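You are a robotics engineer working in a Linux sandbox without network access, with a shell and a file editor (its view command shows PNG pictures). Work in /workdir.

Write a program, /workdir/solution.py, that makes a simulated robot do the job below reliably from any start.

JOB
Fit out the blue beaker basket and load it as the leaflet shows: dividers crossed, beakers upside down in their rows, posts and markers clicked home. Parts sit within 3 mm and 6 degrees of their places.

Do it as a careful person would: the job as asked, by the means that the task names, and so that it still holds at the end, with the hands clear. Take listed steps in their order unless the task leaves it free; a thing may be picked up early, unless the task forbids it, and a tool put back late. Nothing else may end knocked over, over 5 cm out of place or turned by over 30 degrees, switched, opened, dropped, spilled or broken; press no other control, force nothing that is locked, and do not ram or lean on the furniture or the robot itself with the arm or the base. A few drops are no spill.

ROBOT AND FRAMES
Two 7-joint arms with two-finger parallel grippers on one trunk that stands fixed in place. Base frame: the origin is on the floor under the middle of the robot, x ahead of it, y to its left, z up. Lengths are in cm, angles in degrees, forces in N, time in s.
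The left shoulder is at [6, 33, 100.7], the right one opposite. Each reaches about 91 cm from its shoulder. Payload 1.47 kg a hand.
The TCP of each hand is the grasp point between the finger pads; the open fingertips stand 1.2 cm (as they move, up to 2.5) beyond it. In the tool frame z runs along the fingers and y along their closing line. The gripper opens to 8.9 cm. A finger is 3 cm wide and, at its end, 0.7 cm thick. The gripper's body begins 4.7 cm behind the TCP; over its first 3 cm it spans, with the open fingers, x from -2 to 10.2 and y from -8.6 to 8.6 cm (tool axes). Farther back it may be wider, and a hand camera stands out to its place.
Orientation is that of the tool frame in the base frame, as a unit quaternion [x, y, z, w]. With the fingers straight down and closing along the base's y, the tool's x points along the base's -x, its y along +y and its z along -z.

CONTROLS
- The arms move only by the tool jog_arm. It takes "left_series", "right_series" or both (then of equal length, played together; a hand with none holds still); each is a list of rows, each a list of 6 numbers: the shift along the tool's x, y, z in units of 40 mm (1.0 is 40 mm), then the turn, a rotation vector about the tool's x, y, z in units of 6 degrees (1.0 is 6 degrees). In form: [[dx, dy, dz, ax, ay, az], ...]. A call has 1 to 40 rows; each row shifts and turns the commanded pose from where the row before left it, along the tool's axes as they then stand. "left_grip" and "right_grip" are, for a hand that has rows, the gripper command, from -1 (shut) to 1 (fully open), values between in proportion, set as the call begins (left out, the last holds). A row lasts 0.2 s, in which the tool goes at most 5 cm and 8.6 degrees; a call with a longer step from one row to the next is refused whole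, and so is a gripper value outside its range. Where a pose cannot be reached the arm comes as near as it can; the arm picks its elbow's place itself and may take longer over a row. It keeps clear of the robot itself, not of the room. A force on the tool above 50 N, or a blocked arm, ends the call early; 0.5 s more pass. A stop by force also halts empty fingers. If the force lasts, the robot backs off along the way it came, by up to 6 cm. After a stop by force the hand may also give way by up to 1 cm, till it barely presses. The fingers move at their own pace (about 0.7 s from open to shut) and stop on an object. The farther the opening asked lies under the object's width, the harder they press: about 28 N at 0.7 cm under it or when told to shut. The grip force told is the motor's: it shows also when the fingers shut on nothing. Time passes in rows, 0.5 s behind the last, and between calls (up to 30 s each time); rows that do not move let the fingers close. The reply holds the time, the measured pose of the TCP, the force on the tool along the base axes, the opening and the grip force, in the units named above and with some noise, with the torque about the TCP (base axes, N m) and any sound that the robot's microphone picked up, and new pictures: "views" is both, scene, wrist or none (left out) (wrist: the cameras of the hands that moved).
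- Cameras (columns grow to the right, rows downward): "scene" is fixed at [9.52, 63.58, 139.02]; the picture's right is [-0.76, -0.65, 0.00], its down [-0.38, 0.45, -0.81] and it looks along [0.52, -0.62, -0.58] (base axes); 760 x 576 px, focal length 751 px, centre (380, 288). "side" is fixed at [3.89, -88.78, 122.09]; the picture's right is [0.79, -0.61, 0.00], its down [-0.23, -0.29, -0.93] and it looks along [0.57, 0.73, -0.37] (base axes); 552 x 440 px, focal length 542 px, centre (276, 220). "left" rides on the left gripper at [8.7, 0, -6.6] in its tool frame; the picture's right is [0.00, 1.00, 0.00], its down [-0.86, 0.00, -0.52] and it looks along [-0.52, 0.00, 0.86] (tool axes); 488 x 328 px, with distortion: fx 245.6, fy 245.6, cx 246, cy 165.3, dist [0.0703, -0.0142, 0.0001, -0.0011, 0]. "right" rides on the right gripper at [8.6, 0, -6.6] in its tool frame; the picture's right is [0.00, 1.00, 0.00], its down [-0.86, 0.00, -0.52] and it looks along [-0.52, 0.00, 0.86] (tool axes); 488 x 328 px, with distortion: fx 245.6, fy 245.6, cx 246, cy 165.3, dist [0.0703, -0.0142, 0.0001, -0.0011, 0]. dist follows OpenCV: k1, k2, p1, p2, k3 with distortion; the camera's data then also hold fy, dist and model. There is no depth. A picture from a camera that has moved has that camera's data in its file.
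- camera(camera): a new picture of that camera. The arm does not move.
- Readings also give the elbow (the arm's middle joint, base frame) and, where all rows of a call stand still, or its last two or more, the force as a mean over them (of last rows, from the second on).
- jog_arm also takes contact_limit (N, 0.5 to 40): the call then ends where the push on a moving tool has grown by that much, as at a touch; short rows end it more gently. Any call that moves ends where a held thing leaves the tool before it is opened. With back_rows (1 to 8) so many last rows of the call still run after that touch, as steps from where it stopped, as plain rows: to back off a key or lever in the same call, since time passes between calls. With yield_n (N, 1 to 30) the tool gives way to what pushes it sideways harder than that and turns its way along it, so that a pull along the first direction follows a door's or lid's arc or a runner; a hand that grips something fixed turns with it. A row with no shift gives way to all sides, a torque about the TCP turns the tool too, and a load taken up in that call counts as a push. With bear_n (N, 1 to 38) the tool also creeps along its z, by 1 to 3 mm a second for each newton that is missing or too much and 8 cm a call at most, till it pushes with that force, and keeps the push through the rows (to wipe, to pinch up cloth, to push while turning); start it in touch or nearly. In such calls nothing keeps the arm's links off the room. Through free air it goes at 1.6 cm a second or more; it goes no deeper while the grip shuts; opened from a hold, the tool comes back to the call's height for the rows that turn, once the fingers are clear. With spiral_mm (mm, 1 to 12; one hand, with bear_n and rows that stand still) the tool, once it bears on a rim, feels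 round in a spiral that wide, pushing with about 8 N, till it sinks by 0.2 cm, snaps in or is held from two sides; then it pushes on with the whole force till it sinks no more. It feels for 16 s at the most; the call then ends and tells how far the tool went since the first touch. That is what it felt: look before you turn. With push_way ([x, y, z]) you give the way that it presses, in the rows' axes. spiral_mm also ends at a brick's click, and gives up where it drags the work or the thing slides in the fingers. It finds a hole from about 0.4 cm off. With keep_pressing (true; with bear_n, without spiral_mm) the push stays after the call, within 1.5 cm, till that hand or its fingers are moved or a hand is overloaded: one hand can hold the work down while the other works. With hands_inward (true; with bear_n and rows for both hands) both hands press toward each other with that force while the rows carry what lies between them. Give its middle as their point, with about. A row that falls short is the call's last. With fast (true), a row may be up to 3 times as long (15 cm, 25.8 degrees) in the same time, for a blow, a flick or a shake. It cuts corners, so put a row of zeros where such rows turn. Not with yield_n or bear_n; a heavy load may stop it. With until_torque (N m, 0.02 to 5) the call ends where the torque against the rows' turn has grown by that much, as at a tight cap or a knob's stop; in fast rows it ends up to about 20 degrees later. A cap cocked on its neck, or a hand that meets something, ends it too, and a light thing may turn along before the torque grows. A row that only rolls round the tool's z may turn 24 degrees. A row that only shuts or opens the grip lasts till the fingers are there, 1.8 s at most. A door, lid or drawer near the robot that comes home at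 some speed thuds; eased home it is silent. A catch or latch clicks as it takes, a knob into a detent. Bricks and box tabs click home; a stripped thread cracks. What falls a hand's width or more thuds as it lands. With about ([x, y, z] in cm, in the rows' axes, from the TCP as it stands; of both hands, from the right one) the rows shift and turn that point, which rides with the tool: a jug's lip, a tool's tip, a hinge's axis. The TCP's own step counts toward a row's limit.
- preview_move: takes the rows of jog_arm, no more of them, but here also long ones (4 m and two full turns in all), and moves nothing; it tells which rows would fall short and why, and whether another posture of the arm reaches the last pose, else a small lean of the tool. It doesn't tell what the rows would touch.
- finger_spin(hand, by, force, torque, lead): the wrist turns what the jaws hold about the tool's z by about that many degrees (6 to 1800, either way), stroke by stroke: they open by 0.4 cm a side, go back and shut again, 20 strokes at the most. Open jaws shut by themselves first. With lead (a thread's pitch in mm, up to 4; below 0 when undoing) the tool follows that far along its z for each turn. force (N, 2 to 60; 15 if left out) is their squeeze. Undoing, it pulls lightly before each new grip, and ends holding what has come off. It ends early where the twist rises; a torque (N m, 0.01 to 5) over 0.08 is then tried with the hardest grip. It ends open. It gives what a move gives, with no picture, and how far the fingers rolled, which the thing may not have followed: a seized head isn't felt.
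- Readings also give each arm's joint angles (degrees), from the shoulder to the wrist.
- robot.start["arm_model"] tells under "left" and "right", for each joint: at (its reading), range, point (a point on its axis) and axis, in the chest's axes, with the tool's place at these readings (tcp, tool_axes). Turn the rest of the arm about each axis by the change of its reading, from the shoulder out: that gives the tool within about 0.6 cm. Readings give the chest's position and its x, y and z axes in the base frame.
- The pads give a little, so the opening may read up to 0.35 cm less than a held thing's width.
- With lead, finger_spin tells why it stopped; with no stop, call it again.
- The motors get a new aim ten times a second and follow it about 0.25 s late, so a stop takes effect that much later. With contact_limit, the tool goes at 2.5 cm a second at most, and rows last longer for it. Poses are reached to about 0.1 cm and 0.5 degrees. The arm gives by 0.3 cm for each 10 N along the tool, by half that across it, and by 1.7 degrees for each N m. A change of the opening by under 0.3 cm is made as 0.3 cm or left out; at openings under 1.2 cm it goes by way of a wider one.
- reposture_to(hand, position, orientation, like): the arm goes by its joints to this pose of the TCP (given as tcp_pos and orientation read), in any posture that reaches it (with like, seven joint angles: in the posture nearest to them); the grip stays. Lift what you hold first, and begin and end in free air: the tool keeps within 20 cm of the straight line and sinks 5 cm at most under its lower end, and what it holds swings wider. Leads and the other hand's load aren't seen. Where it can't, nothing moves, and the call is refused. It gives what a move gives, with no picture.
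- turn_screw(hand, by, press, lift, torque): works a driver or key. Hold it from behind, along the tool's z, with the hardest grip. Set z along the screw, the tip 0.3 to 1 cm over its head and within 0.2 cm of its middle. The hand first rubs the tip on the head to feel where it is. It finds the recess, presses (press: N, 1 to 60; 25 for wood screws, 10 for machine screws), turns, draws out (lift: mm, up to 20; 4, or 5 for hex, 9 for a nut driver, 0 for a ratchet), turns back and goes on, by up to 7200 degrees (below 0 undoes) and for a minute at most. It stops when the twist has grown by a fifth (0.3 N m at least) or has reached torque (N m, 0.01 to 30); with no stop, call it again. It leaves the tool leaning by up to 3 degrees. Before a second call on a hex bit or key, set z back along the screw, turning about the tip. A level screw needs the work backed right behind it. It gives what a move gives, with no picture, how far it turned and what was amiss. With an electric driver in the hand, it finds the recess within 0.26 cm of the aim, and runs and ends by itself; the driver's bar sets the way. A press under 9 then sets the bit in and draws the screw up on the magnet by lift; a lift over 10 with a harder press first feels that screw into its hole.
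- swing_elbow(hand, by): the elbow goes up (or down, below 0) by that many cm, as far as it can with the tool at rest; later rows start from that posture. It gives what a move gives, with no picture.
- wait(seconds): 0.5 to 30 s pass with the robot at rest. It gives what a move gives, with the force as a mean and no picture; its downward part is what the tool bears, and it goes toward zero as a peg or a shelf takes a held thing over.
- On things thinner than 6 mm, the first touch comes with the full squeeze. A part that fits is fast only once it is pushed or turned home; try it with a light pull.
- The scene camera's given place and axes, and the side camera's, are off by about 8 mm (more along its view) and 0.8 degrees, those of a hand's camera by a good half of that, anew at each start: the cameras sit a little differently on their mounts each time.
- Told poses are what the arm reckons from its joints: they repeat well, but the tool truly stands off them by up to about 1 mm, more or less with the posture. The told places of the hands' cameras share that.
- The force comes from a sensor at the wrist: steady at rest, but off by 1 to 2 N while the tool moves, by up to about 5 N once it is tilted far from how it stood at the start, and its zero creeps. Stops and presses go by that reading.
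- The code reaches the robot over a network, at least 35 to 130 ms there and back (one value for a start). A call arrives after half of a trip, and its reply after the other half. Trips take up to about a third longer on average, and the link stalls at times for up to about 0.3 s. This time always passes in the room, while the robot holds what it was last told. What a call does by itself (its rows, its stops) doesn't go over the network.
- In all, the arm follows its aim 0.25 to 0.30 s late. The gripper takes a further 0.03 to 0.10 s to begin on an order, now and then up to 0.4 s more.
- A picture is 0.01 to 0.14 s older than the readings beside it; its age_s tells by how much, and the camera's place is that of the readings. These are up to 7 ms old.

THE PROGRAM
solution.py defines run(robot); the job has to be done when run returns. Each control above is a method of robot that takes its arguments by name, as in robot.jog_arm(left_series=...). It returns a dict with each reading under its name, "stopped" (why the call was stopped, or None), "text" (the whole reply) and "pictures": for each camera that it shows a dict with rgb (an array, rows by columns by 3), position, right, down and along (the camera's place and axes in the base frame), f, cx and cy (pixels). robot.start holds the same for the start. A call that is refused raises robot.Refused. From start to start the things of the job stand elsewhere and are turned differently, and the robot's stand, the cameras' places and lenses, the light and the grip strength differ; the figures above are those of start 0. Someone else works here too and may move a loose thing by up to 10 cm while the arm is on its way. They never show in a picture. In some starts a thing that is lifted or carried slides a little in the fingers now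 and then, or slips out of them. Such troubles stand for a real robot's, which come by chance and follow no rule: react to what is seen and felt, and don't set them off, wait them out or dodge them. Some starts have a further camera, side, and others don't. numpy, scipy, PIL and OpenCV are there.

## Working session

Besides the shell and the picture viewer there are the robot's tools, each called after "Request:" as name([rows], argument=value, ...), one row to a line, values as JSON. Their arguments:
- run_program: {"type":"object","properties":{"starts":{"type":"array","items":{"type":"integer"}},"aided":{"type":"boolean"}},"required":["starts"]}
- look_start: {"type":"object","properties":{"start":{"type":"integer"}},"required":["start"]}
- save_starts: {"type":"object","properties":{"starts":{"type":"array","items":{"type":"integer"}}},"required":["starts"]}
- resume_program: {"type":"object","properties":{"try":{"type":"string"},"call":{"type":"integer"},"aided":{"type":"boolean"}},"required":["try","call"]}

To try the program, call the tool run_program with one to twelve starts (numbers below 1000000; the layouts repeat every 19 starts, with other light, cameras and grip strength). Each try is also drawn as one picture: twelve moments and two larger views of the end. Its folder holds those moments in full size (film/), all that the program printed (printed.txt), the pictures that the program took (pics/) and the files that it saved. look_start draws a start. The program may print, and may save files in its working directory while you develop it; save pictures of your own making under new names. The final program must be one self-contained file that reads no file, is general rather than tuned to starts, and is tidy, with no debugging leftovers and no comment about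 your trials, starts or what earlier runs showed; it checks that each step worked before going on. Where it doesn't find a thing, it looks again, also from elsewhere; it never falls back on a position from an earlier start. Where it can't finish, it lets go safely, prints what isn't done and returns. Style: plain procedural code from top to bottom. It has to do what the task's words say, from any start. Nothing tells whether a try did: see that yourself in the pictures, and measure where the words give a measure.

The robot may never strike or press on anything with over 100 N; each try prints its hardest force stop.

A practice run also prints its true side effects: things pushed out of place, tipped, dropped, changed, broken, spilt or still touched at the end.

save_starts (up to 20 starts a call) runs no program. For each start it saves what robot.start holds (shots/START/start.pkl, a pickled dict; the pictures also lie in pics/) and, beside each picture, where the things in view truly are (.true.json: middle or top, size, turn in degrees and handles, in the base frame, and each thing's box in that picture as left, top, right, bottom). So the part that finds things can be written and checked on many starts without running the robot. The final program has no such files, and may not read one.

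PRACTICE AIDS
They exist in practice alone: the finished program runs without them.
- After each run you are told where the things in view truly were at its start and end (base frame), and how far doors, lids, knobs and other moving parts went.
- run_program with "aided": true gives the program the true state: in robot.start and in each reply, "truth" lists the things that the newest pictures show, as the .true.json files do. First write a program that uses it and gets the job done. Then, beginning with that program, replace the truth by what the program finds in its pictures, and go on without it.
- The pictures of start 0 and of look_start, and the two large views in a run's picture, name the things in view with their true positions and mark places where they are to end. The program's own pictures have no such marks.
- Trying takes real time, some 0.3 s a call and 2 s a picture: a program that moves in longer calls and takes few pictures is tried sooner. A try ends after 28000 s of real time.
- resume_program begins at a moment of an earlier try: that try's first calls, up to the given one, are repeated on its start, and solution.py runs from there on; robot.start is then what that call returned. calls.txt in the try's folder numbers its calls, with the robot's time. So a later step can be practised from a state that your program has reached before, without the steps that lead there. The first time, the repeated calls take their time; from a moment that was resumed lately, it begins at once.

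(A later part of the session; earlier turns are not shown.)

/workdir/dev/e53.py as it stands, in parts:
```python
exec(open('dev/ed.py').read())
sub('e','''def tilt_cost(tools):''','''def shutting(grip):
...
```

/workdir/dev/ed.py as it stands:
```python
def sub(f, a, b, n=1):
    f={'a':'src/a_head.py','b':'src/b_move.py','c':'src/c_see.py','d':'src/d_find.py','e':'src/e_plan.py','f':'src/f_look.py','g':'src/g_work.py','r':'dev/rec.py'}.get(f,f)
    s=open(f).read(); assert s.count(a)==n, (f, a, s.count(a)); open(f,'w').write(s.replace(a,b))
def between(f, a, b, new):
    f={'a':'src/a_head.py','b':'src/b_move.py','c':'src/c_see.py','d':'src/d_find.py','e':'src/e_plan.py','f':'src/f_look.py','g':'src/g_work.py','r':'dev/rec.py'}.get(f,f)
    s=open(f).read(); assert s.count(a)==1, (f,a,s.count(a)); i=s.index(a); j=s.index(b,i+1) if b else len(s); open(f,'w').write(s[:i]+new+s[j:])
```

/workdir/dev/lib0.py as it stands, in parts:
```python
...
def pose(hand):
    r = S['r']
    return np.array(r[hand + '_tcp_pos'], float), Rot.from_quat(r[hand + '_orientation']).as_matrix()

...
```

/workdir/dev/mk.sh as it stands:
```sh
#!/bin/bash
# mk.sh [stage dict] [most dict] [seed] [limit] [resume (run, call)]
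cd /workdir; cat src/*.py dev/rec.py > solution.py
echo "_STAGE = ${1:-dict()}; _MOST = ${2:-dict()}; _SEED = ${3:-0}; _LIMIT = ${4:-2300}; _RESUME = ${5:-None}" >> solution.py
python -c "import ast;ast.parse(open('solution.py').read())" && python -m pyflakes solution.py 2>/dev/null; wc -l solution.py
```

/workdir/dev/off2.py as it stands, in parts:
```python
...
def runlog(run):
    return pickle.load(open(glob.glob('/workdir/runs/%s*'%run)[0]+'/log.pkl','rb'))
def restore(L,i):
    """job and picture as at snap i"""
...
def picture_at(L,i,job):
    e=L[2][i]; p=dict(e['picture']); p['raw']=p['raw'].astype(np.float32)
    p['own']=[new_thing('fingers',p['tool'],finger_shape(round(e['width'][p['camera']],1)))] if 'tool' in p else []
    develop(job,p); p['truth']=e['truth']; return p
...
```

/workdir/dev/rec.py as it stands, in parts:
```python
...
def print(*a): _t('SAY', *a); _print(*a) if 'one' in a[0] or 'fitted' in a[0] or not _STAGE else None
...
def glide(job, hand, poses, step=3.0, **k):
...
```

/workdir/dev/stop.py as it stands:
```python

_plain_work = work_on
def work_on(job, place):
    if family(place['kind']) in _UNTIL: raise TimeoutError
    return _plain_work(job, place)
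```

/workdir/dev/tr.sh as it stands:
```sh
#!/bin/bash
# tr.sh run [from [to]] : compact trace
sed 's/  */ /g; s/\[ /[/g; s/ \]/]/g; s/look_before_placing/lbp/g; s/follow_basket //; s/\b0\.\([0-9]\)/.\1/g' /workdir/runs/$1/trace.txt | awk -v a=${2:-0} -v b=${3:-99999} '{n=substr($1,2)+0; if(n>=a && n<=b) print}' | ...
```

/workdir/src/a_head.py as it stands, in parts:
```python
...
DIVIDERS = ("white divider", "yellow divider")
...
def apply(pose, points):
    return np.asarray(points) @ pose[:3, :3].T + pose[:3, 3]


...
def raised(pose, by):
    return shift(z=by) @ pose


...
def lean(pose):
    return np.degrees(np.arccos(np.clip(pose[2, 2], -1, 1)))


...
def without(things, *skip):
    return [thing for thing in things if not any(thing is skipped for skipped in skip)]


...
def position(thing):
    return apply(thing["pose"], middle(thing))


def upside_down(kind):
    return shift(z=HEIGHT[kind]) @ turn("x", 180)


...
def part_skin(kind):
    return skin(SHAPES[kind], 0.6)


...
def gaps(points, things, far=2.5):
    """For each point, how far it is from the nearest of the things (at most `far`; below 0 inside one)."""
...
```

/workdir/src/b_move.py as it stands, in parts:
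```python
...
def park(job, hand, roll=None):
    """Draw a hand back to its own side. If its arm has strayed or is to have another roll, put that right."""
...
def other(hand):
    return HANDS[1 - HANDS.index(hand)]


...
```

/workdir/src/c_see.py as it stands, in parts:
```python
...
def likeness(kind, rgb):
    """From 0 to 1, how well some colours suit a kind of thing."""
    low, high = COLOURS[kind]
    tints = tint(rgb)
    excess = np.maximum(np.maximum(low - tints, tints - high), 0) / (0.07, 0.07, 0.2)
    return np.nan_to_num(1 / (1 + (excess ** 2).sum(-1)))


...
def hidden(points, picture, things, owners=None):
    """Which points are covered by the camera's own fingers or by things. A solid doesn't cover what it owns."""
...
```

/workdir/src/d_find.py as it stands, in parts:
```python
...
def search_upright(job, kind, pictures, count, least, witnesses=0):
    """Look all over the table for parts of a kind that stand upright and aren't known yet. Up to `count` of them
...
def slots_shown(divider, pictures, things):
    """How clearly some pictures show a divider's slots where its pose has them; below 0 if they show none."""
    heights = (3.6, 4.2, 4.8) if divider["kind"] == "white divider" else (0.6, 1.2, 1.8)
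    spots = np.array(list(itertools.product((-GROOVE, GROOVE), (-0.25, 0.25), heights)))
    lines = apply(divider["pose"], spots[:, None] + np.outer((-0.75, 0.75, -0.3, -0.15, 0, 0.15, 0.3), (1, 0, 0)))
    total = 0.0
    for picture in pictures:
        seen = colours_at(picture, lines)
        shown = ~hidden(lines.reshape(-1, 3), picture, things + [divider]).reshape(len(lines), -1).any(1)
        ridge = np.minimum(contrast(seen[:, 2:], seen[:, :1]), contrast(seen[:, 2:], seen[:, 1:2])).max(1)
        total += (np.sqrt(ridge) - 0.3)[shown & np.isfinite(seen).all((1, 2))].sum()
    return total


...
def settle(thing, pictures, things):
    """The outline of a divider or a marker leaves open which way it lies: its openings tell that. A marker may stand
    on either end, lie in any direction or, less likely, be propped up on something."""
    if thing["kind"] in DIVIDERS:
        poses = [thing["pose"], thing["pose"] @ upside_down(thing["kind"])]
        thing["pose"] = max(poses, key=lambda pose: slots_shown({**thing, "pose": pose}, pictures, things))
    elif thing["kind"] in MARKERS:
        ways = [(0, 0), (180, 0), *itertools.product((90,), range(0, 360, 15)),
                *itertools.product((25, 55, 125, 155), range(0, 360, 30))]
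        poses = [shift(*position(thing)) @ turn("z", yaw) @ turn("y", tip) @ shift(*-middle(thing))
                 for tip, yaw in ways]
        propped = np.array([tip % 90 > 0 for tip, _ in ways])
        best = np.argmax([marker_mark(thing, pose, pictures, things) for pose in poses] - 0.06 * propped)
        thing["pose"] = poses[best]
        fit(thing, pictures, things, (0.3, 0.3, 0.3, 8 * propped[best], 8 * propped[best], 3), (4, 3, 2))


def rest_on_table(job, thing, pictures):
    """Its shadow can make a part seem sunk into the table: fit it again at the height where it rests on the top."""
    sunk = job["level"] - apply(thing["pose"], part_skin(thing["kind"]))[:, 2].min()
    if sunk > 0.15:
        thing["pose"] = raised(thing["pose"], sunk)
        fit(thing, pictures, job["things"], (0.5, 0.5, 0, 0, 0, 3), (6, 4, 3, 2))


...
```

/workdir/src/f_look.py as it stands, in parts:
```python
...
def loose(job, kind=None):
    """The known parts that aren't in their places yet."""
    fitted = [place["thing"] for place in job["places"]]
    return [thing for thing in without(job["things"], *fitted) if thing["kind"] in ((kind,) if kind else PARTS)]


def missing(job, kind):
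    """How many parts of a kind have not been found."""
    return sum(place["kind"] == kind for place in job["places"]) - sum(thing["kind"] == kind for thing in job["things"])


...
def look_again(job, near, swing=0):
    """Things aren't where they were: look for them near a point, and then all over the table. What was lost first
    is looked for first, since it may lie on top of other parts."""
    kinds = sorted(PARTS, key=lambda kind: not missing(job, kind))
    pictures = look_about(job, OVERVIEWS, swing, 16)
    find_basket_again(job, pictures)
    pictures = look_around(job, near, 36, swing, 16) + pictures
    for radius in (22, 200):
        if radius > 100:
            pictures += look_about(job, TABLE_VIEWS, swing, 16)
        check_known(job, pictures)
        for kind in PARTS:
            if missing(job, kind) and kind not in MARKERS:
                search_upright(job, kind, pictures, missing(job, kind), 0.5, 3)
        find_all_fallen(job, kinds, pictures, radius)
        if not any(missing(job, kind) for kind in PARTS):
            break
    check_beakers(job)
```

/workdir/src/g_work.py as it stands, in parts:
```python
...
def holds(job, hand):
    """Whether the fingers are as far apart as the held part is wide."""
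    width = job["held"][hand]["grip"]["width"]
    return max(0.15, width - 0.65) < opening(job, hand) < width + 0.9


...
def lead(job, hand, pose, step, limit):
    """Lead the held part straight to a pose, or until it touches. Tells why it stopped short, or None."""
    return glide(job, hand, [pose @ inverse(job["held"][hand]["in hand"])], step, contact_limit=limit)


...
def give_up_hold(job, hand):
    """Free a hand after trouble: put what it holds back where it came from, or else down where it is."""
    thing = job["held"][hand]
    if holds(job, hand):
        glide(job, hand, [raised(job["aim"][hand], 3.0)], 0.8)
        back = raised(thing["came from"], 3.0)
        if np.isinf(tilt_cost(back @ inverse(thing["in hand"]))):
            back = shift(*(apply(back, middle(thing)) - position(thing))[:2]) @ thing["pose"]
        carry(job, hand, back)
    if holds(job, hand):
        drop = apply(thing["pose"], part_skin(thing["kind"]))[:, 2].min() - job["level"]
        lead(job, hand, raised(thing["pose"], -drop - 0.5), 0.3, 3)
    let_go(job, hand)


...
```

```bash
cd /workdir; dev/tr.sh 039_start138 | awk '{n=substr($1,2)+0; if(n>=118 && n<=182) print}' | grep -v " known " | cut -c1-210 | head -70; grep -n "def gaps" -A22 src/a_head.py; grep -n '"table"' src/a_head.py; grep -h "openings" runs/0[23]*/trace.txt | awk '{print $4, $5, $6, $7, $8}' | paste - - | awk '{print}' | head -70
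```

```text
[118 208s] pics look_around [19, 20, 21]
[118 208s] upright white divider 1 [42.1 -47.1 74.7]
[118 208s] WORK white divider 2
[118 208s] TAKE white divider right tilt 0->0 yaw -76->-89 w .3 cost 1.3(.0) from [42.1 -47.1 77.4] to [51.7 -9.5 74.5]
[126 223s] pic 22 right take
[126 223s] fit take white divider q .89 [-.04 -.07 0. 0. 0. .1] T [.05 -.1 .07] tilt 0/0
[128 228s] grip r .29 25.0
[134 236s] pic 23 right lbp
[134 236s] fit basket q .86 [-.04 0. 0. 0. 0. .02] T [-.08 -.01 0.] tilt 0/0
[137 237s] pic 24 left lbp
[137 237s] fit measure_in_hand white divider q .71 [-.15 -.01 -.04 -.14 -.15 -.01] T [-.02 .05 -.03] tilt 0/0
[138 238s] glide lead r 4 err [-.04 -.05 .1] F [.3 .4 -.4] w .29
[139 240s] glide lead r 4 err [-.08 -.05 .11] F [-.1 0. -.6] w .29
[140 242s] glide lead r 4 err [-.01 -.08 .11] F [-.2 .4 -.4] w .29
[141 243s] glide lead r 4 err [-.08 -.08 .19] F [-.2 2.4 -.3] w .29
[142 245s] glide lead r 4 err [-.03 -.14 .15] F [0. -.5 -.5] w .29
[143 248s] glide lead r 7 err [-.05 -.13 2.65] F [.1 -1.4 -.5] w .29
[144 254s] glide lead r 5 err [-.06 -.13 3.94] F [0. -1.3 -.5] w .29
[144 254s] SEAT False off [-.07 -.22 3.44] F [0. -1.3 -.5] []
[145 256s] ! jog_arm {'right hand out of reach, approached as far as the arm can': 'row 7 (row 7: the arm would meet the other arm; short by .6 cm and .0 degrees)'}
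[145 256s] glide put r STOP err [.02 .04 -.64] F [-.1 .4 -1.1] w .29
[149 258s] pic 25 right lbp
[149 258s] fit basket q .87 [-.03 -.29 0. 0. 0. .18] T [-0. -0. 0.] tilt 0/0
[152 259s] pic 26 left lbp
[152 259s] fit measure_in_hand white divider q .72 [-.01 -.01 .02 -.1 -.09 -.05] T [-.04 .06 0.] tilt 0/0
[153 260s] glide lead r 4 err [.06 .01 .01] F [.1 0. -.3] w .29
[154 262s] glide lead r 4 err [-.01 -0. -0.] F [-.2 .2 -.4] w .29
[155 264s] glide lead r 4 err [.04 -.01 .04] F [0. .2 -.7] w .29
[156 267s] glide lead r 4 err [.05 .03 .07] F [.2 2.2 .2] w .29
[157 268s] glide lead r 4 err [.04 -.29 .57] F [.4 .8 -.7] w .29
[158 271s] glide lead r 7 err [.04 -.29 3.09] F [.4 .3 -.6] w .29
[159 278s] glide lead r 5 err [.04 -.28 4.4] F [.5 .4 -.5] w .29
[159 278s] SEAT False off [.06 -.48 3.91] F [.5 .4 -.5] []
[160 280s] ! jog_arm {'right hand out of reach, approached as far as the arm can': 'row 7 (row 7: the arm would meet the other arm; short by .6 cm and .0 degrees)'}
[160 280s] glide put r STOP err [.04 -.04 -.66] F [.2 0. -.4] w .29
[164 282s] pic 27 right lbp
[164 282s] fit basket q .86 [-.01 -.46 0. 0. 0. .43] T [-.01 .04 0.] tilt 0/0
[165 282s] ! preview_move {'left hand would fall short': 'row 3 (row 3: the arm would meet the other arm; short by .5 cm and .0 degrees; no clear posture reaches the last pose from here; it does with 
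[166 282s] ! preview_move {'left hand would fall short': 'row 4 (row 4: the arm would meet the other arm; short by .4 cm and .0 degrees; no clear posture reaches the last pose from here; it does with 
[167 282s] ! preview_move {'left hand would fall short': 'row 11 (row 11: the arm would meet the other arm; short by .4 cm and .0 degrees; no clear posture reaches the last pose from here; it does wit
[168 282s] ! preview_move {'left hand would fall short': 'row 3 (row 3: the arm would meet the other arm; short by .5 cm and .0 degrees; no clear posture reaches the last pose from here; it does with 
[169 282s] ! preview_move {'left hand would fall short': 'row 4 (row 4: the arm would meet the other arm; short by .4 cm and .0 degrees; no clear posture reaches the last pose from here; it does with 
[170 282s] ! preview_move {'left hand would fall short': 'row 11 (row 11: the arm would meet the other arm; short by .4 cm and .0 degrees; no clear posture reaches the last pose from here; it does wit
[170 282s] travel <genexpr> left no clear way within reach [39.33 -7.06 104.88]
[173 284s] pic 28 left lbp
[173 284s] fit measure_in_hand white divider q .77 [.03 -.01 .05 -.01 .03 -.11] T [.02 .04 .08] tilt 0/0
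[174 285s] glide lead r 4 err [-.02 .05 -.05] F [.2 .2 -.1] w .29
[175 287s] glide lead r 4 err [-.13 -.03 -.02] F [0. .5 -.4] w .29
[176 288s] glide lead r 4 err [-.11 -.06 -.04] F [-.6 .2 -.2] w .29
[177 291s] glide lead r 4 err [0. -0. .07] F [-.2 1.8 .5] w .29
[178 293s] glide lead r 4 err [-.02 -.02 .06] F [.3 -.1 -.5] w .29
[179 295s] glide lead r 7 err [-.07 -.03 .04] F [.4 .1 -.6] w .29
[180 297s] glide lead r 5 STOP err [.02 .03 .58] F [-.2 -.3 .1] w .29
[180 297s] SEAT True off [.17 -.32 .08] F [-.2 -.3 .1] []
[182 300s] done put None
[182 300s] WORK yellow divider 1
[182 300s] TAKE yellow divider right tilt 0->0 yaw 104->-178 w .3 cost .7(.0) from [53.7 -44.2 77.4] to [55.8 -14.1 74.5]
282:def gaps(points, things, far=2.5):
283-    """For each point, how far it is from the nearest of the things (at most `far`; below 0 inside one)."""
284-    flat = points.reshape(-1, 3)
285-    gap = np.full(len(flat), far)
286-    bounds = flat.min(0, initial=np.inf) - far, flat.max(0, initial=-np.inf) + far
287-    for thing in things:
288-        lows, highs = (np.array([part[end] for part in thing["shape"]]) for end in ("low", "high"))
289-        centre = apply(thing["pose"], (lows.min(0) + highs.max(0)) / 2)
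290-        half = np.abs(thing["pose"][:3, :3]) @ (highs.max(0) - lows.min(0)) / 2
291-        if (centre + half < bounds[0]).any() or (centre - half > bounds[1]).any():
292-            continue
293-        near = np.flatnonzero(flat[:, 2] < centre[2] + half[2] + far)
294-        for axis in (0, 1):
295-            near = near[np.abs(flat[near, axis] - centre[axis]) < half[axis] + far]
296-        local = (flat[near] - thing["pose"][:3, 3]) @ thing["pose"][:3, :3]
297-        reached = ((lows - far < local.max(0, initial=-np.inf)) & (highs + far > local.min(0, initial=np.inf))).all(1)
298-        for part in itertools.compress(thing["shape"], reached):
299-            close = np.flatnonzero(local[:, 2] < part["high"][2] + far)
300-            close = close[((local[close] > part["low"] - far) & (local[close] < part["high"] + far)).all(1)]
301-            if len(close):
302-                distance = (local[close] @ part["planes"][:, :3].T + part["planes"][:, 3]).max(1)
303-                gap[near[close]] = np.minimum(gap[near[close]], distance)
304-    return gap.reshape(points.shape[:-1])
170:    "table": [box((0, TABLE_DEPTH), (-TABLE_LENGTH, 0), (-2.0, 0), 1.5)],
-3.61 [0.98 0.19 0. ]	16.32 [-0.98 -0.19 -0. ]
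-2.14 [-0.02 -0.98 0.17] 	16.37 [ 0.02 0.98 -0.17]
-1.73 [ 0.1 -0.99 0.02]	16.36 [-0.1 0.99 -0.02] 
16.37 [-0.1 0.99 -0.04] 	-1.61 [ 0.1 -0.99 0.04]
16.37 [-0.07 1. -0.03] 	-1.47 [ 0.07 -1. 0.03]
-1.72 [ 0.07 -1. 0.05]	16.38 [-0.07 1. -0.05] 
-3.52 [ 0.87 -0.21 -0.44]	11.41 [-0.87 0.21 0.44] 
12.14 [ 0.98 0.19 -0.01]	-1.80 [-0.98 -0.19 0.01] 
4.41 [ 0. -0. 1.]	-2.99 [-0. 0. -1.] 
-0.28 [-0.8 -0.21 -0.57] 	12.06 [0.8 0.21 0.57] 
12.03 [0.79 0.21 0.57] 	-0.71 [-0.79 -0.21 -0.57] 
12.03 [0.79 0.21 0.57] 	-0.73 [-0.79 -0.21 -0.57] 
12.04 [0.8 0.21 0.57] 	-0.27 [-0.8 -0.21 -0.57] 
12.04 [ 0.75 -0.11 0.66]	-3.04 [-0.75 0.11 -0.66] 
11.97 [ 0.75 -0.1 0.65]	-3.30 [-0.75 0.1 -0.65] 
11.95 [ 0.75 -0.11 0.65]	-3.46 [-0.75 0.11 -0.65] 
11.90 [ 0.75 -0.11 0.65]	-3.27 [-0.75 0.11 -0.65] 
0.60 [ 0.05 -0.01 1.	0.98 [-0.05 0.01 -1. ]
15.38 [ 0.99 -0.16 0.03]	-5.60 [-0.99 0.16 -0.03] 
-1.15 [ 0.25 -0.01 0.97]	6.99 [-0.25 0.01 -0.97] 
12.06 [0.97 0.25 0. ]	-2.79 [-0.97 -0.25 -0. ]
10.81 [0. 0.19 0.98] 	-1.77 [-0. -0.19 -0.98] 
15.98 [0.84 0.53 0.11] 	-3.87 [-0.84 -0.53 -0.11] 
4.33 [ 0. -0.2 0.98]	-1.81 [-0. 0.2 -0.98] 
-1.10 [ 0. 0.2 -0.98]	2.85 [-0. -0.2 0.98] 
-3.45 [-0.8 -0.15 -0.58] 	12.21 [0.8 0.15 0.58] 
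11.52 [-0.54 -0.84 0.06] 	-2.32 [ 0.54 0.84 -0.06]
15.30 [1. 0.06 0.02] 	-5.69 [-1. -0.06 -0.02] 
-4.38 [ 1. 0.07 -0.	16.27 [-1. -0.07 0. ]
12.21 [-1. -0.09 0. ]	-3.38 [ 1. 0.09 -0.
12.17 [-1. -0.08 -0.01] 	-3.19 [1. 0.08 0.01] 
12.20 [-1. -0.08 -0.01] 	-3.44 [1. 0.08 0.01] 
12.19 [-1. -0.08 0.02] 	-3.22 [ 1. 0.08 -0.02]
12.11 [-1. -0.08 0.01] 	-3.03 [ 1. 0.08 -0.01]
12.23 [-1. -0.07 -0. ]	-3.43 [1. 0.07 0. ]
12.19 [-1. -0.09 0.01] 	-3.29 [ 1. 0.09 -0.01]
12.19 [-1. -0.08 0.01] 	-3.26 [ 1. 0.08 -0.01]
12.13 [0.71 0.19 0.68] 	-4.10 [-0.71 -0.19 -0.68] 
1.14 [-0.06 -0.01 -1. ]	1.47 [0.06 0.01 1. ]
-4.31 [-0.71 -0.21 -0.68] 	12.17 [0.71 0.21 0.68] 
-4.17 [-0.7 -0.2 -0.68] 	12.14 [0.7 0.2 0.68] 
0.59 [-0.04 -0.01 -1. ]	1.45 [0.04 0.01 1. ]
10.77 [0.69 0.28 0.67] 	-3.98 [-0.69 -0.28 -0.67] 
5.11 [-0. 0. 1.] 	0.27 [ 0. -0. -1.]
5.70 [ 0. -0.01 1.	0.19 [-0. 0.01 -1. ]
-3.59 [ 0.83 -0.01 -0.56]	12.06 [-0.83 0.01 0.56] 
15.87 [ 0.87 0.5 -0.	-4.95 [-0.87 -0.5 0. ]
-4.66 [-0.73 -0.11 -0.67] 	10.71 [0.73 0.11 0.67] 
-4.58 [-0.73 -0.11 -0.67] 	10.57 [0.73 0.11 0.67] 
-0.51 [-0.14 -0.02 -0.99] 	-0.82 [0.14 0.02 0.99] 
-5.62 [-0.75 -0.02 -0.67] 	12.31 [0.75 0.02 0.67] 
9.68 [ 0.14 0.02 -0.99]	1.49 [-0.14 -0.02 0.99] 
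0.21 [-0.01 -0.19 -0.98] 	11.02 [0.01 0.19 0.98] 
```

```bash
cd /workdir; python - <<'EOF'
exec(open('dev/ed.py').read())
sub('d', '''    """The outline of a divider or a marker leaves open which way it lies: its openings tell that. A marker may stand
    on either end, lie in any direction or, less likely, be propped up on something."""
    if thing["kind"] in DIVIDERS:
        poses = [thing["pose"], thing["pose"] @ upside_down(thing["kind"])]
        thing["pose"] = max(poses, key=lambda pose: slots_shown({**thing, "pose": pose}, pictures, things))
''', '''    """The outline of a divider or a marker leaves open which way it lies: its openings tell that. In doubt, a divider
    is the right way up. A marker may stand on either end, lie in any direction or, less likely, be propped up."""
    if thing["kind"] in DIVIDERS:
        poses = [thing["pose"], thing["pose"] @ upside_down(thing["kind"])]
        marks = [slots_shown({**thing, "pose": pose}, pictures, things) + pose[2, 2] for pose in poses]
        thing["pose"] = poses[np.argmax(marks)]
''')
sub('d', '''    sunk = job["level"] - apply(thing["pose"], part_skin(thing["kind"]))[:, 2].min()
''', '''    sunk = -gaps(apply(thing["pose"], part_skin(thing["kind"])), [job["table"]]).min()
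''')
sub('f', '''                search_upright(job, kind, pictures, missing(job, kind), 0.5, 3)
''', '''                for thing in search_upright(job, kind, pictures, missing(job, kind), 0.5, 3):
                    settle(thing, pictures, without(job["things"], thing))
''')
sub('g', '''    if holds(job, hand):
        glide(job, hand, [raised(job["aim"][hand], 3.0)], 0.8)
        back = raised''', '''    if holds(job, hand):
        park(job, other(hand))
        glide(job, hand, [raised(job["aim"][hand], 3.0)], 0.8)
        back = raised''')
sub('g', '''            continue
        lead(job, hand, raised(goal, hover - 0.7), 0.4, 4)
''', '''            continue
        if attempt:
            park(job, other(hand))
        lead(job, hand, raised(goal, hover - 0.7), 0.4, 4)
''')
EOF
awk 'length>120' src/*.py; grep -n '"table"\|level' src/a_head.py; sed -n 150,200p src/a_head.py; python - <<'EOF'
exec(open('/workdir/dev/off2.py').read())
L=runlog('039_start136')
job,_=restore(L,60)
print(job['level'], job['table']['pose'][:3,3], job['basket']['pose'][:3,3])
EOF
```

```text
170:    "table": [box((0, TABLE_DEPTH), (-TABLE_LENGTH, 0), (-2.0, 0), 1.5)],
def divider_shape(slots_up):
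    outline = [(12.03, 0), (12.03, 5.0), (11.63, 5.4)]
    return [solid([(side * x, y, z if slots_up else 5.4 - z) for x, z in outline
                   for side in (-1, 1) for y in (-0.15, 0.15)], np.array([0.6, 1.0, 0.15]))]


def prism(section, ys, spacing):
    return solid([(x, y, z) for x, z in section for y in ys], spacing)


# The table's origin is its front left corner, the leaflet's the lower left corner of its page. That of the rack,
# the tray and the holder lies amid the feet of the parts that wait on them. The wall includes its fittings and,
# left of the table, a door's handle.
LEAFLET_PAGE = [prism(((0, 0), (14.4, 26.7), (14.5, 26.7), (0.1, 0)), (0, -42.4), 1.0)]
SHAPES = {
    "basket": basket_shape(),
    "white divider": divider_shape(True),
    "yellow divider": divider_shape(False),
    "post": [revolved([(0.93, 2.5), (0.93, 8.9), (0.84, 9.0)], sides=24, spacing=0.2),
             revolved([(0.5, 0), (0.67, 0.2), (0.67, 2.5)], sides=24, spacing=0.2)],
    "table": [box((0, TABLE_DEPTH), (-TABLE_LENGTH, 0), (-2.0, 0), 1.5)],
    "wall": [box((TABLE_DEPTH - out, 99), ys, zs, 99) for out, ys, zs in
             ((0.5, (-200, 100), (-99, 36)), (2.5, (-200, 100), (36, 99)), (6, (8, 100), (-99, 99)))],
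    "leaflet": [prism(((-0.5, 0), (13.7, 27), (15.6, 27), (1.2, 0)), (0.15, -42.8), 1.0),
                box((0, 18.5), (0, -42.4), (0, 0.2), 1.0)],
    "rack": [box((-7.5, 7.5), (-10, 10), (-0.6, -0.1))]
    + [box((x - 0.55, x + 0.55), (y - 0.6, y + 0.6), (0, 2.0)) for x in (-6, -2, 2, 6) for y in (-8.5, 8.5)],
    "tray": [box((-13.3, 13.3), (-12.3, 12.3), (-0.4, -0.1))]
    + [box((12.9 * side, 13.4 * side), (-12.3, 12.3), (-0.4, 0.8)) for side in (-1, 1)]
    + [box((-13.3, 13.3), (11.9 * side, 12.4 * side), (-0.4, 0.8)) for side in (-1, 1)],
    "holder": [box((-3, 3), (-15.3, 8.7), (-0.6, -0.1))]
    + [revolved([(1.1, 0), (1.1, 1.8)], 0, y, 12) for y in (-6.3, -2.1, 2.1, 6.3)],
}
for name in BEAKERS:
    SHAPES[name] = [revolved([(3.12, 0), (2.305, HEIGHT[name] - 0.15), (2.18, HEIGHT[name])])]
for name in MARKERS:
    SHAPES[name] = [revolved([(0.93, 0), (0.99, 0.08), (0.99, 2.02), (0.83, 2.2)], sides=24, spacing=0.15)]


def new_thing(kind, pose, shape=None):
    return {"kind": kind, "pose": pose, "shape": shape or SHAPES[kind]}


def without(things, *skip):
    return [thing for thing in things if not any(thing is skipped for skipped in skip)]


def family(kind):
    return kind.split()[-1]


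73.98228426657026 [30.3  49.03 73.98] [52.1   5.   73.98]
```

```bash
cd /workdir; cat > dev/y9.py <<'EOF'
exec(open('dev/off2.py').read())
import re
res = []
for d in sys.argv[1:]:
  for d in sorted(glob.glob('runs/%s*' % d)):
    try: tr = open(d + '/trace.txt').read()
    except Exception: continue
    groups = re.findall(r'pics look_again (\[.*?\])\n(?:.*\n){0,6}?.*pics look_around (\[.*?\])\n', tr)
    if not groups: continue
    L = runlog(d[5:])
    for a, b in groups[:8]:
        idx = eval(b) + eval(a)
        if idx[2] + 1 >= len(L[2]): continue
        job, _ = restore(L, idx[2] + 1); pics = [picture_at(L, i, job) for i in idx]
        truth = sum([p['truth'] or [] for p in pics], [])
        for t in [t for t in loose(job) if t['kind'] in DIVIDERS and lean(t['pose']) < 3]:
            tt = [x for x in truth if x['name'] == t['kind']]
            if not tt: continue
            x = min(tt, key=lambda x: np.linalg.norm(position(t) - x['centre']))
            if np.linalg.norm(position(t) - x['centre']) > 0.6: continue
            others = without(job['things'], t)
            m = [slots_shown({**t, 'pose': p}, pics, others) for p in (t['pose'], t['pose'] @ upside_down(t['kind']))]
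            res.append(m[0] - m[1])
            if m[0] - m[1] < 1 or x['tilt'] > 20: print(d[5:], idx[0], t['kind'], x['tilt'], '%.1f %.1f' % tuple(m), flush=True)
print(len(res), np.percentile(res, [0, 5, 25, 50, 75]))
EOF
python dev/y9.py 039 038 037 034 02
```

```text
039_start134 35 yellow divider 3 0.9 9.6
039_start136 108 yellow divider 180 0.5 10.0
039_start136 128 yellow divider 180 -0.0 8.6
039_start137 19 yellow divider 0 1.8 1.7
028_start116 16 yellow divider 0 0.7 0.3
028_start116 16 white divider 2 0.3 0.4
029_start131 25 yellow divider 0 0.3 1.0
124 [-9.55  0.62  4.19  6.29  8.4 ]
```

```bash
cd /workdir; python - <<'EOF'
exec(open('dev/ed.py').read())
sub('d', '''        shown = ~hidden(lines.reshape(-1, 3), picture, things + [divider]).reshape(len(lines), -1).any(1)
''', '''        shown = ~hidden(lines.reshape(-1, 3), picture, things + [divider]).reshape(len(lines), -1).any(1)
        shown &= likeness(divider["kind"], seen[:, :2]).min(1) > 0.4
''')
EOF
python dev/y9.py 039 038 037 034 02
cat > dev/y10.py <<'EOF'
exec(open('dev/off2.py').read())
import re
for d in sys.argv[1:]:
  for d in sorted(glob.glob('runs/%s*' % d)):
    try: tr = open(d + '/trace.txt').read()
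    except Exception: continue
    groups = re.findall(r'fallen (\w+ divider) pics (\[.*?\]).*\n(?:.*\n){1,3}.*openings (\S+).*\n.*openings (\S+).*\n.*settled.* tilt (\d+)/(\d+)', tr)
    if not groups: continue
    L = runlog(d[5:]); out = []
    for kind, a, o1, o2, tt, mine in groups:
        idx = eval(a)[:3]
        if idx[2] + 1 >= len(L[2]): continue
        job, _ = restore(L, idx[2] + 1); pics = [picture_at(L, i, job) for i in idx]
        for t in [t for t in loose(job, kind) if 'fallen' in t][-1:]:
            others = without(job['things'], t)
            m = [slots_shown({**t, 'pose': p}, pics, others) for p in (t['pose'], t['pose'] @ upside_down(t['kind']))]
            out.append('%s%s/%s %.0f>%.0f' % (kind[0], tt, mine, abs(float(o1) - float(o2)), m[0] - m[1]))
    print(d[5:], ' | '.join(out), flush=True)
EOF
python dev/y10.py 039 038 034 02
```

```text
039_start134 35 yellow divider 3 0.0 0.0
039_start135 16 yellow divider 0 1.2 1.1
039_start136 16 yellow divider 0 1.8 1.3
039_start136 108 yellow divider 180 0.4 10.0
039_start136 128 yellow divider 180 0.1 8.6
039_start137 19 yellow divider 0 0.8 0.5
038_start170 4 yellow divider 0 4.1 3.5
037_start170 61 yellow divider 0 3.1 5.0
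020_start109 27 yellow divider 0 1.0 1.5
020_start111 16 yellow divider 0 0.8 1.3
028_start116 16 yellow divider 0 0.3 0.3
028_start116 16 white divider 2 0.3 0.4
029_start124 19 yellow divider 0 1.2 0.7
029_start126 19 yellow divider 0 2.2 2.2
029_start131 25 yellow divider 0 -0.5 -0.3
124 [-9.62 -0.11  2.74  5.32  7.35]
039_start134 w50/47 16>16 | y3/3 0>-1 | w50/47 16>16 | w50/47 16>16 | y3/2 1>1 | w50/48 15>15 | w0/0 5>5
039_start135 w0/0 6>6 | y56/56 16>15
039_start136 w50/48 15>15 | w50/48 15>15 | y3/172 0>0 | y172/172 8>5
039_start137 
038_start170 w90/89 15>15 | w90/89 15>15
034_start160 
020_start105 
020_start106 w64/64 15>15
020_start107 w91/91 14>14 | w0/0 7>7
020_start109 w56/55 12>12
020_start111 y50/49 15>15 | y50/49 15>15 | y50/49 15>15 | y50/49 15>15
028_start116 y3/177 0>0 | y165/165 8>8
028_start119 y90/90 15>15
029_start124 
029_start125 
029_start126 w11/11 6>6 | w11/12 4>4
029_start128 y56/54 16>16
029_start130 y87/87 14>14
029_start131 
```

```bash
cd /workdir; python - <<'EOF'
exec(open('dev/ed.py').read())
sub('d', "pictures, things) + pose[2, 2] for pose in poses]", "pictures, things) + 2 * pose[2, 2] for pose in poses]")
EOF
dev/tr.sh 039_start135 | awk '{n=substr($1,2)+0; if(n>=273 && n<=360) print}' | grep -v " known \|fit basket" | cut -c1-170 | head -70; dev/tr.sh 039_start134 | awk '{n=substr($1,2)+0; if(n>=130 && n<=192) print}' | grep -v " known \|fit basket" | cut -c1-170 | grep -E "TAKE|grip|fit take|glide|TROUBLE"
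```

```text
[273 488s] done put None
[273 488s] WORK yellow divider 1
[273 488s] TAKE yellow divider right tilt 0->0 yaw -90->0 w .3 cost .8(.0) from [48.1 -31.8 77.4] to [57.2 9.1 74.5]
[282 495s] pic 48 right take
[282 495s] fit take yellow divider q .91 [-.05 .12 0. 0. 0. -.06] T [.1 .21 .14] tilt 0/0
[284 500s] grip r .29 24.2
[289 506s] ! jog_arm {'stopped': 'the held thing left the tool', 'heard': 'thud'}
[289 506s] glide follow r STOP err [-6.66 -29.84 .08] F [.5 .4 .3] w .0
[289 506s] travel carry right ng left the tool; the commanded pose is now the measured one [57.2 9.07 87.31]
[289 506s] TROUBLE put lost
[289 506s] SAY yellow divider: lost
[291 508s] FORGET recover yellow divider [50.5 -20.8 89.3]
[308 540s] pics look_again [49, 50, 51, 52]
[322 568s] pics look_around [53, 54, 55, 56]
[322 568s] upright yellow divider 1
[322 568s] fallen yellow divider pics [53, 54, 55, 56, 49, 50, 51, 52] near [50.5 -20.8 89.3] 22
[322 568s] .90 [49.1 -32.6 76.3] [-.83 .01 .56] T [-.03 -.01 .06] tilt 56/56
[322 568s] .90 [49.1 -32.6 76.3] [.83 -0. -.56] T [-.04 -.02 .05] tilt 56/124
[322 568s] .90 [49.1 -32.6 76.3] [.83 -0. -.56] T [-.04 -.02 .06] tilt 56/124
[333 598s] pics look_around [57, 58, 59]
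[333 598s] fallen yellow divider pics [57, 58, 59, 53, 54, 55] near [49.1 -32.6 76.3] 15.4
[333 598s] .92 [49.1 -32.6 76.3] [.83 -.01 -.56] T [-.04 .05 .06] tilt 56/124
[333 598s] .92 [49.1 -32.6 76.3] [.83 -.01 -.56] T [-.04 .05 .06] tilt 56/124
[333 598s] .92 [49.1 -32.6 76.3] [.83 -.01 -.56] T [-.04 .05 .06] tilt 56/124
[333 598s] openings -3.59 [.83 -.01 -.56]
[333 598s] openings 12.06 [-.83 .01 .56]
[333 598s] settled [49.06 -32.55 76.26] [-.83 .01 .56] T [-.04 .05 .06] tilt 56/56
[333 598s] WORK yellow divider 2
[333 598s] TAKE yellow divider right tilt 56->0 yaw -90->0 w .3 cost 5.3(.9) from [49.1 -32.6 76.3] to [57.3 9.1 74.5]
[340 611s] pic 60 right take
[340 611s] fit take yellow divider q .90 [.1 .01 .01 .12 .04 -.22] T [.06 .06 .06] tilt 56/56
[342 617s] grip r .29 24.7
[344 618s] ! preview_move {'right hand would fall short': 'row 10, 11, 12 (row 10: joint 1 at its end (1 is at the shoulder); short by 2.6 cm and 6.0 degrees; another pos
[345 618s] ! preview_move {'right hand would fall short': 'row 10, 11, 12 (row 10: joint 1 at its end (1 is at the shoulder); short by 3.6 cm and 1.0 degrees; another pos
[346 618s] ! preview_move {'right hand would fall short': 'row 10, 11, 12 (row 10: joint 1 at its end (1 is at the shoulder); short by 2.3 cm and 5.0 degrees; another pos
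[347 618s] ! preview_move {'right hand would fall short': 'row 10, 11, 12 (row 10: joint 1 at its end (1 is at the shoulder); short by 2.2 cm and 5.0 degrees; another pos
[348 618s] ! preview_move {'right hand would fall short': 'row 10, 11, 12 (row 10: joint 1 at its end (1 is at the shoulder); short by 1.7 cm and 7.0 degrees; another pos
[349 618s] ! preview_move {'right hand would fall short': 'row 10, 11, 12 (row 10: joint 1 at its end (1 is at the shoulder); short by 1.7 cm and 7.0 degrees; another pos
[349 618s] travel carry right no clear way within reach [57.42 9.09 89.03]
[355 629s] ! jog_arm {'stopped': 'the held thing left the tool', 'heard': 'thud'}
[355 629s] glide follow r STOP err [-10.18 -25.61 .18] F [.2 -.1 .7] w .0
[355 629s] travel carry right ng left the tool; the commanded pose is now the measured one [57.42 9.09 89.03]
[355 629s] TROUBLE put lost
[355 629s] SAY yellow divider: lost
[357 632s] FORGET recover yellow divider [46. -17.5 102.]
[130 268s] TAKE white divider left tilt 43->43 yaw 105->105 w 5.4 cost 5.4(1.3) from [42.9 -36.1 78.2] to relay
[138 301s] fit take white divider q .88 [-.1 -.05 -.02 -.28 .76 -.24] T [-.21 -.06 .09] tilt 50/48
[140 307s] grip l .0 18.6
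[142 310s] TROUBLE take the fingers didn't close on it alone
[182 398s] TAKE white divider right tilt 42->42 yaw -74->-74 w 5.4 cost 5.7(1.3) from [42.7 -36.2 78.1] to relay
[188 423s] fit take white divider q .88 [.05 .01 .03 -.47 .53 -.23] T [.04 -.01 .01] tilt 50/48
[190 429s] grip r .0 18.5
[192 432s] TROUBLE take the fingers didn't close on it alone
```

```bash
cd /workdir; dev/mk.sh "dict(divider=0.6,rows=4)" "dict(divider=2)" 1; cat dev/stop.py >> solution.py; echo "_UNTIL=('beaker',)" >> solution.py
```

```text
2377 solution.py
```

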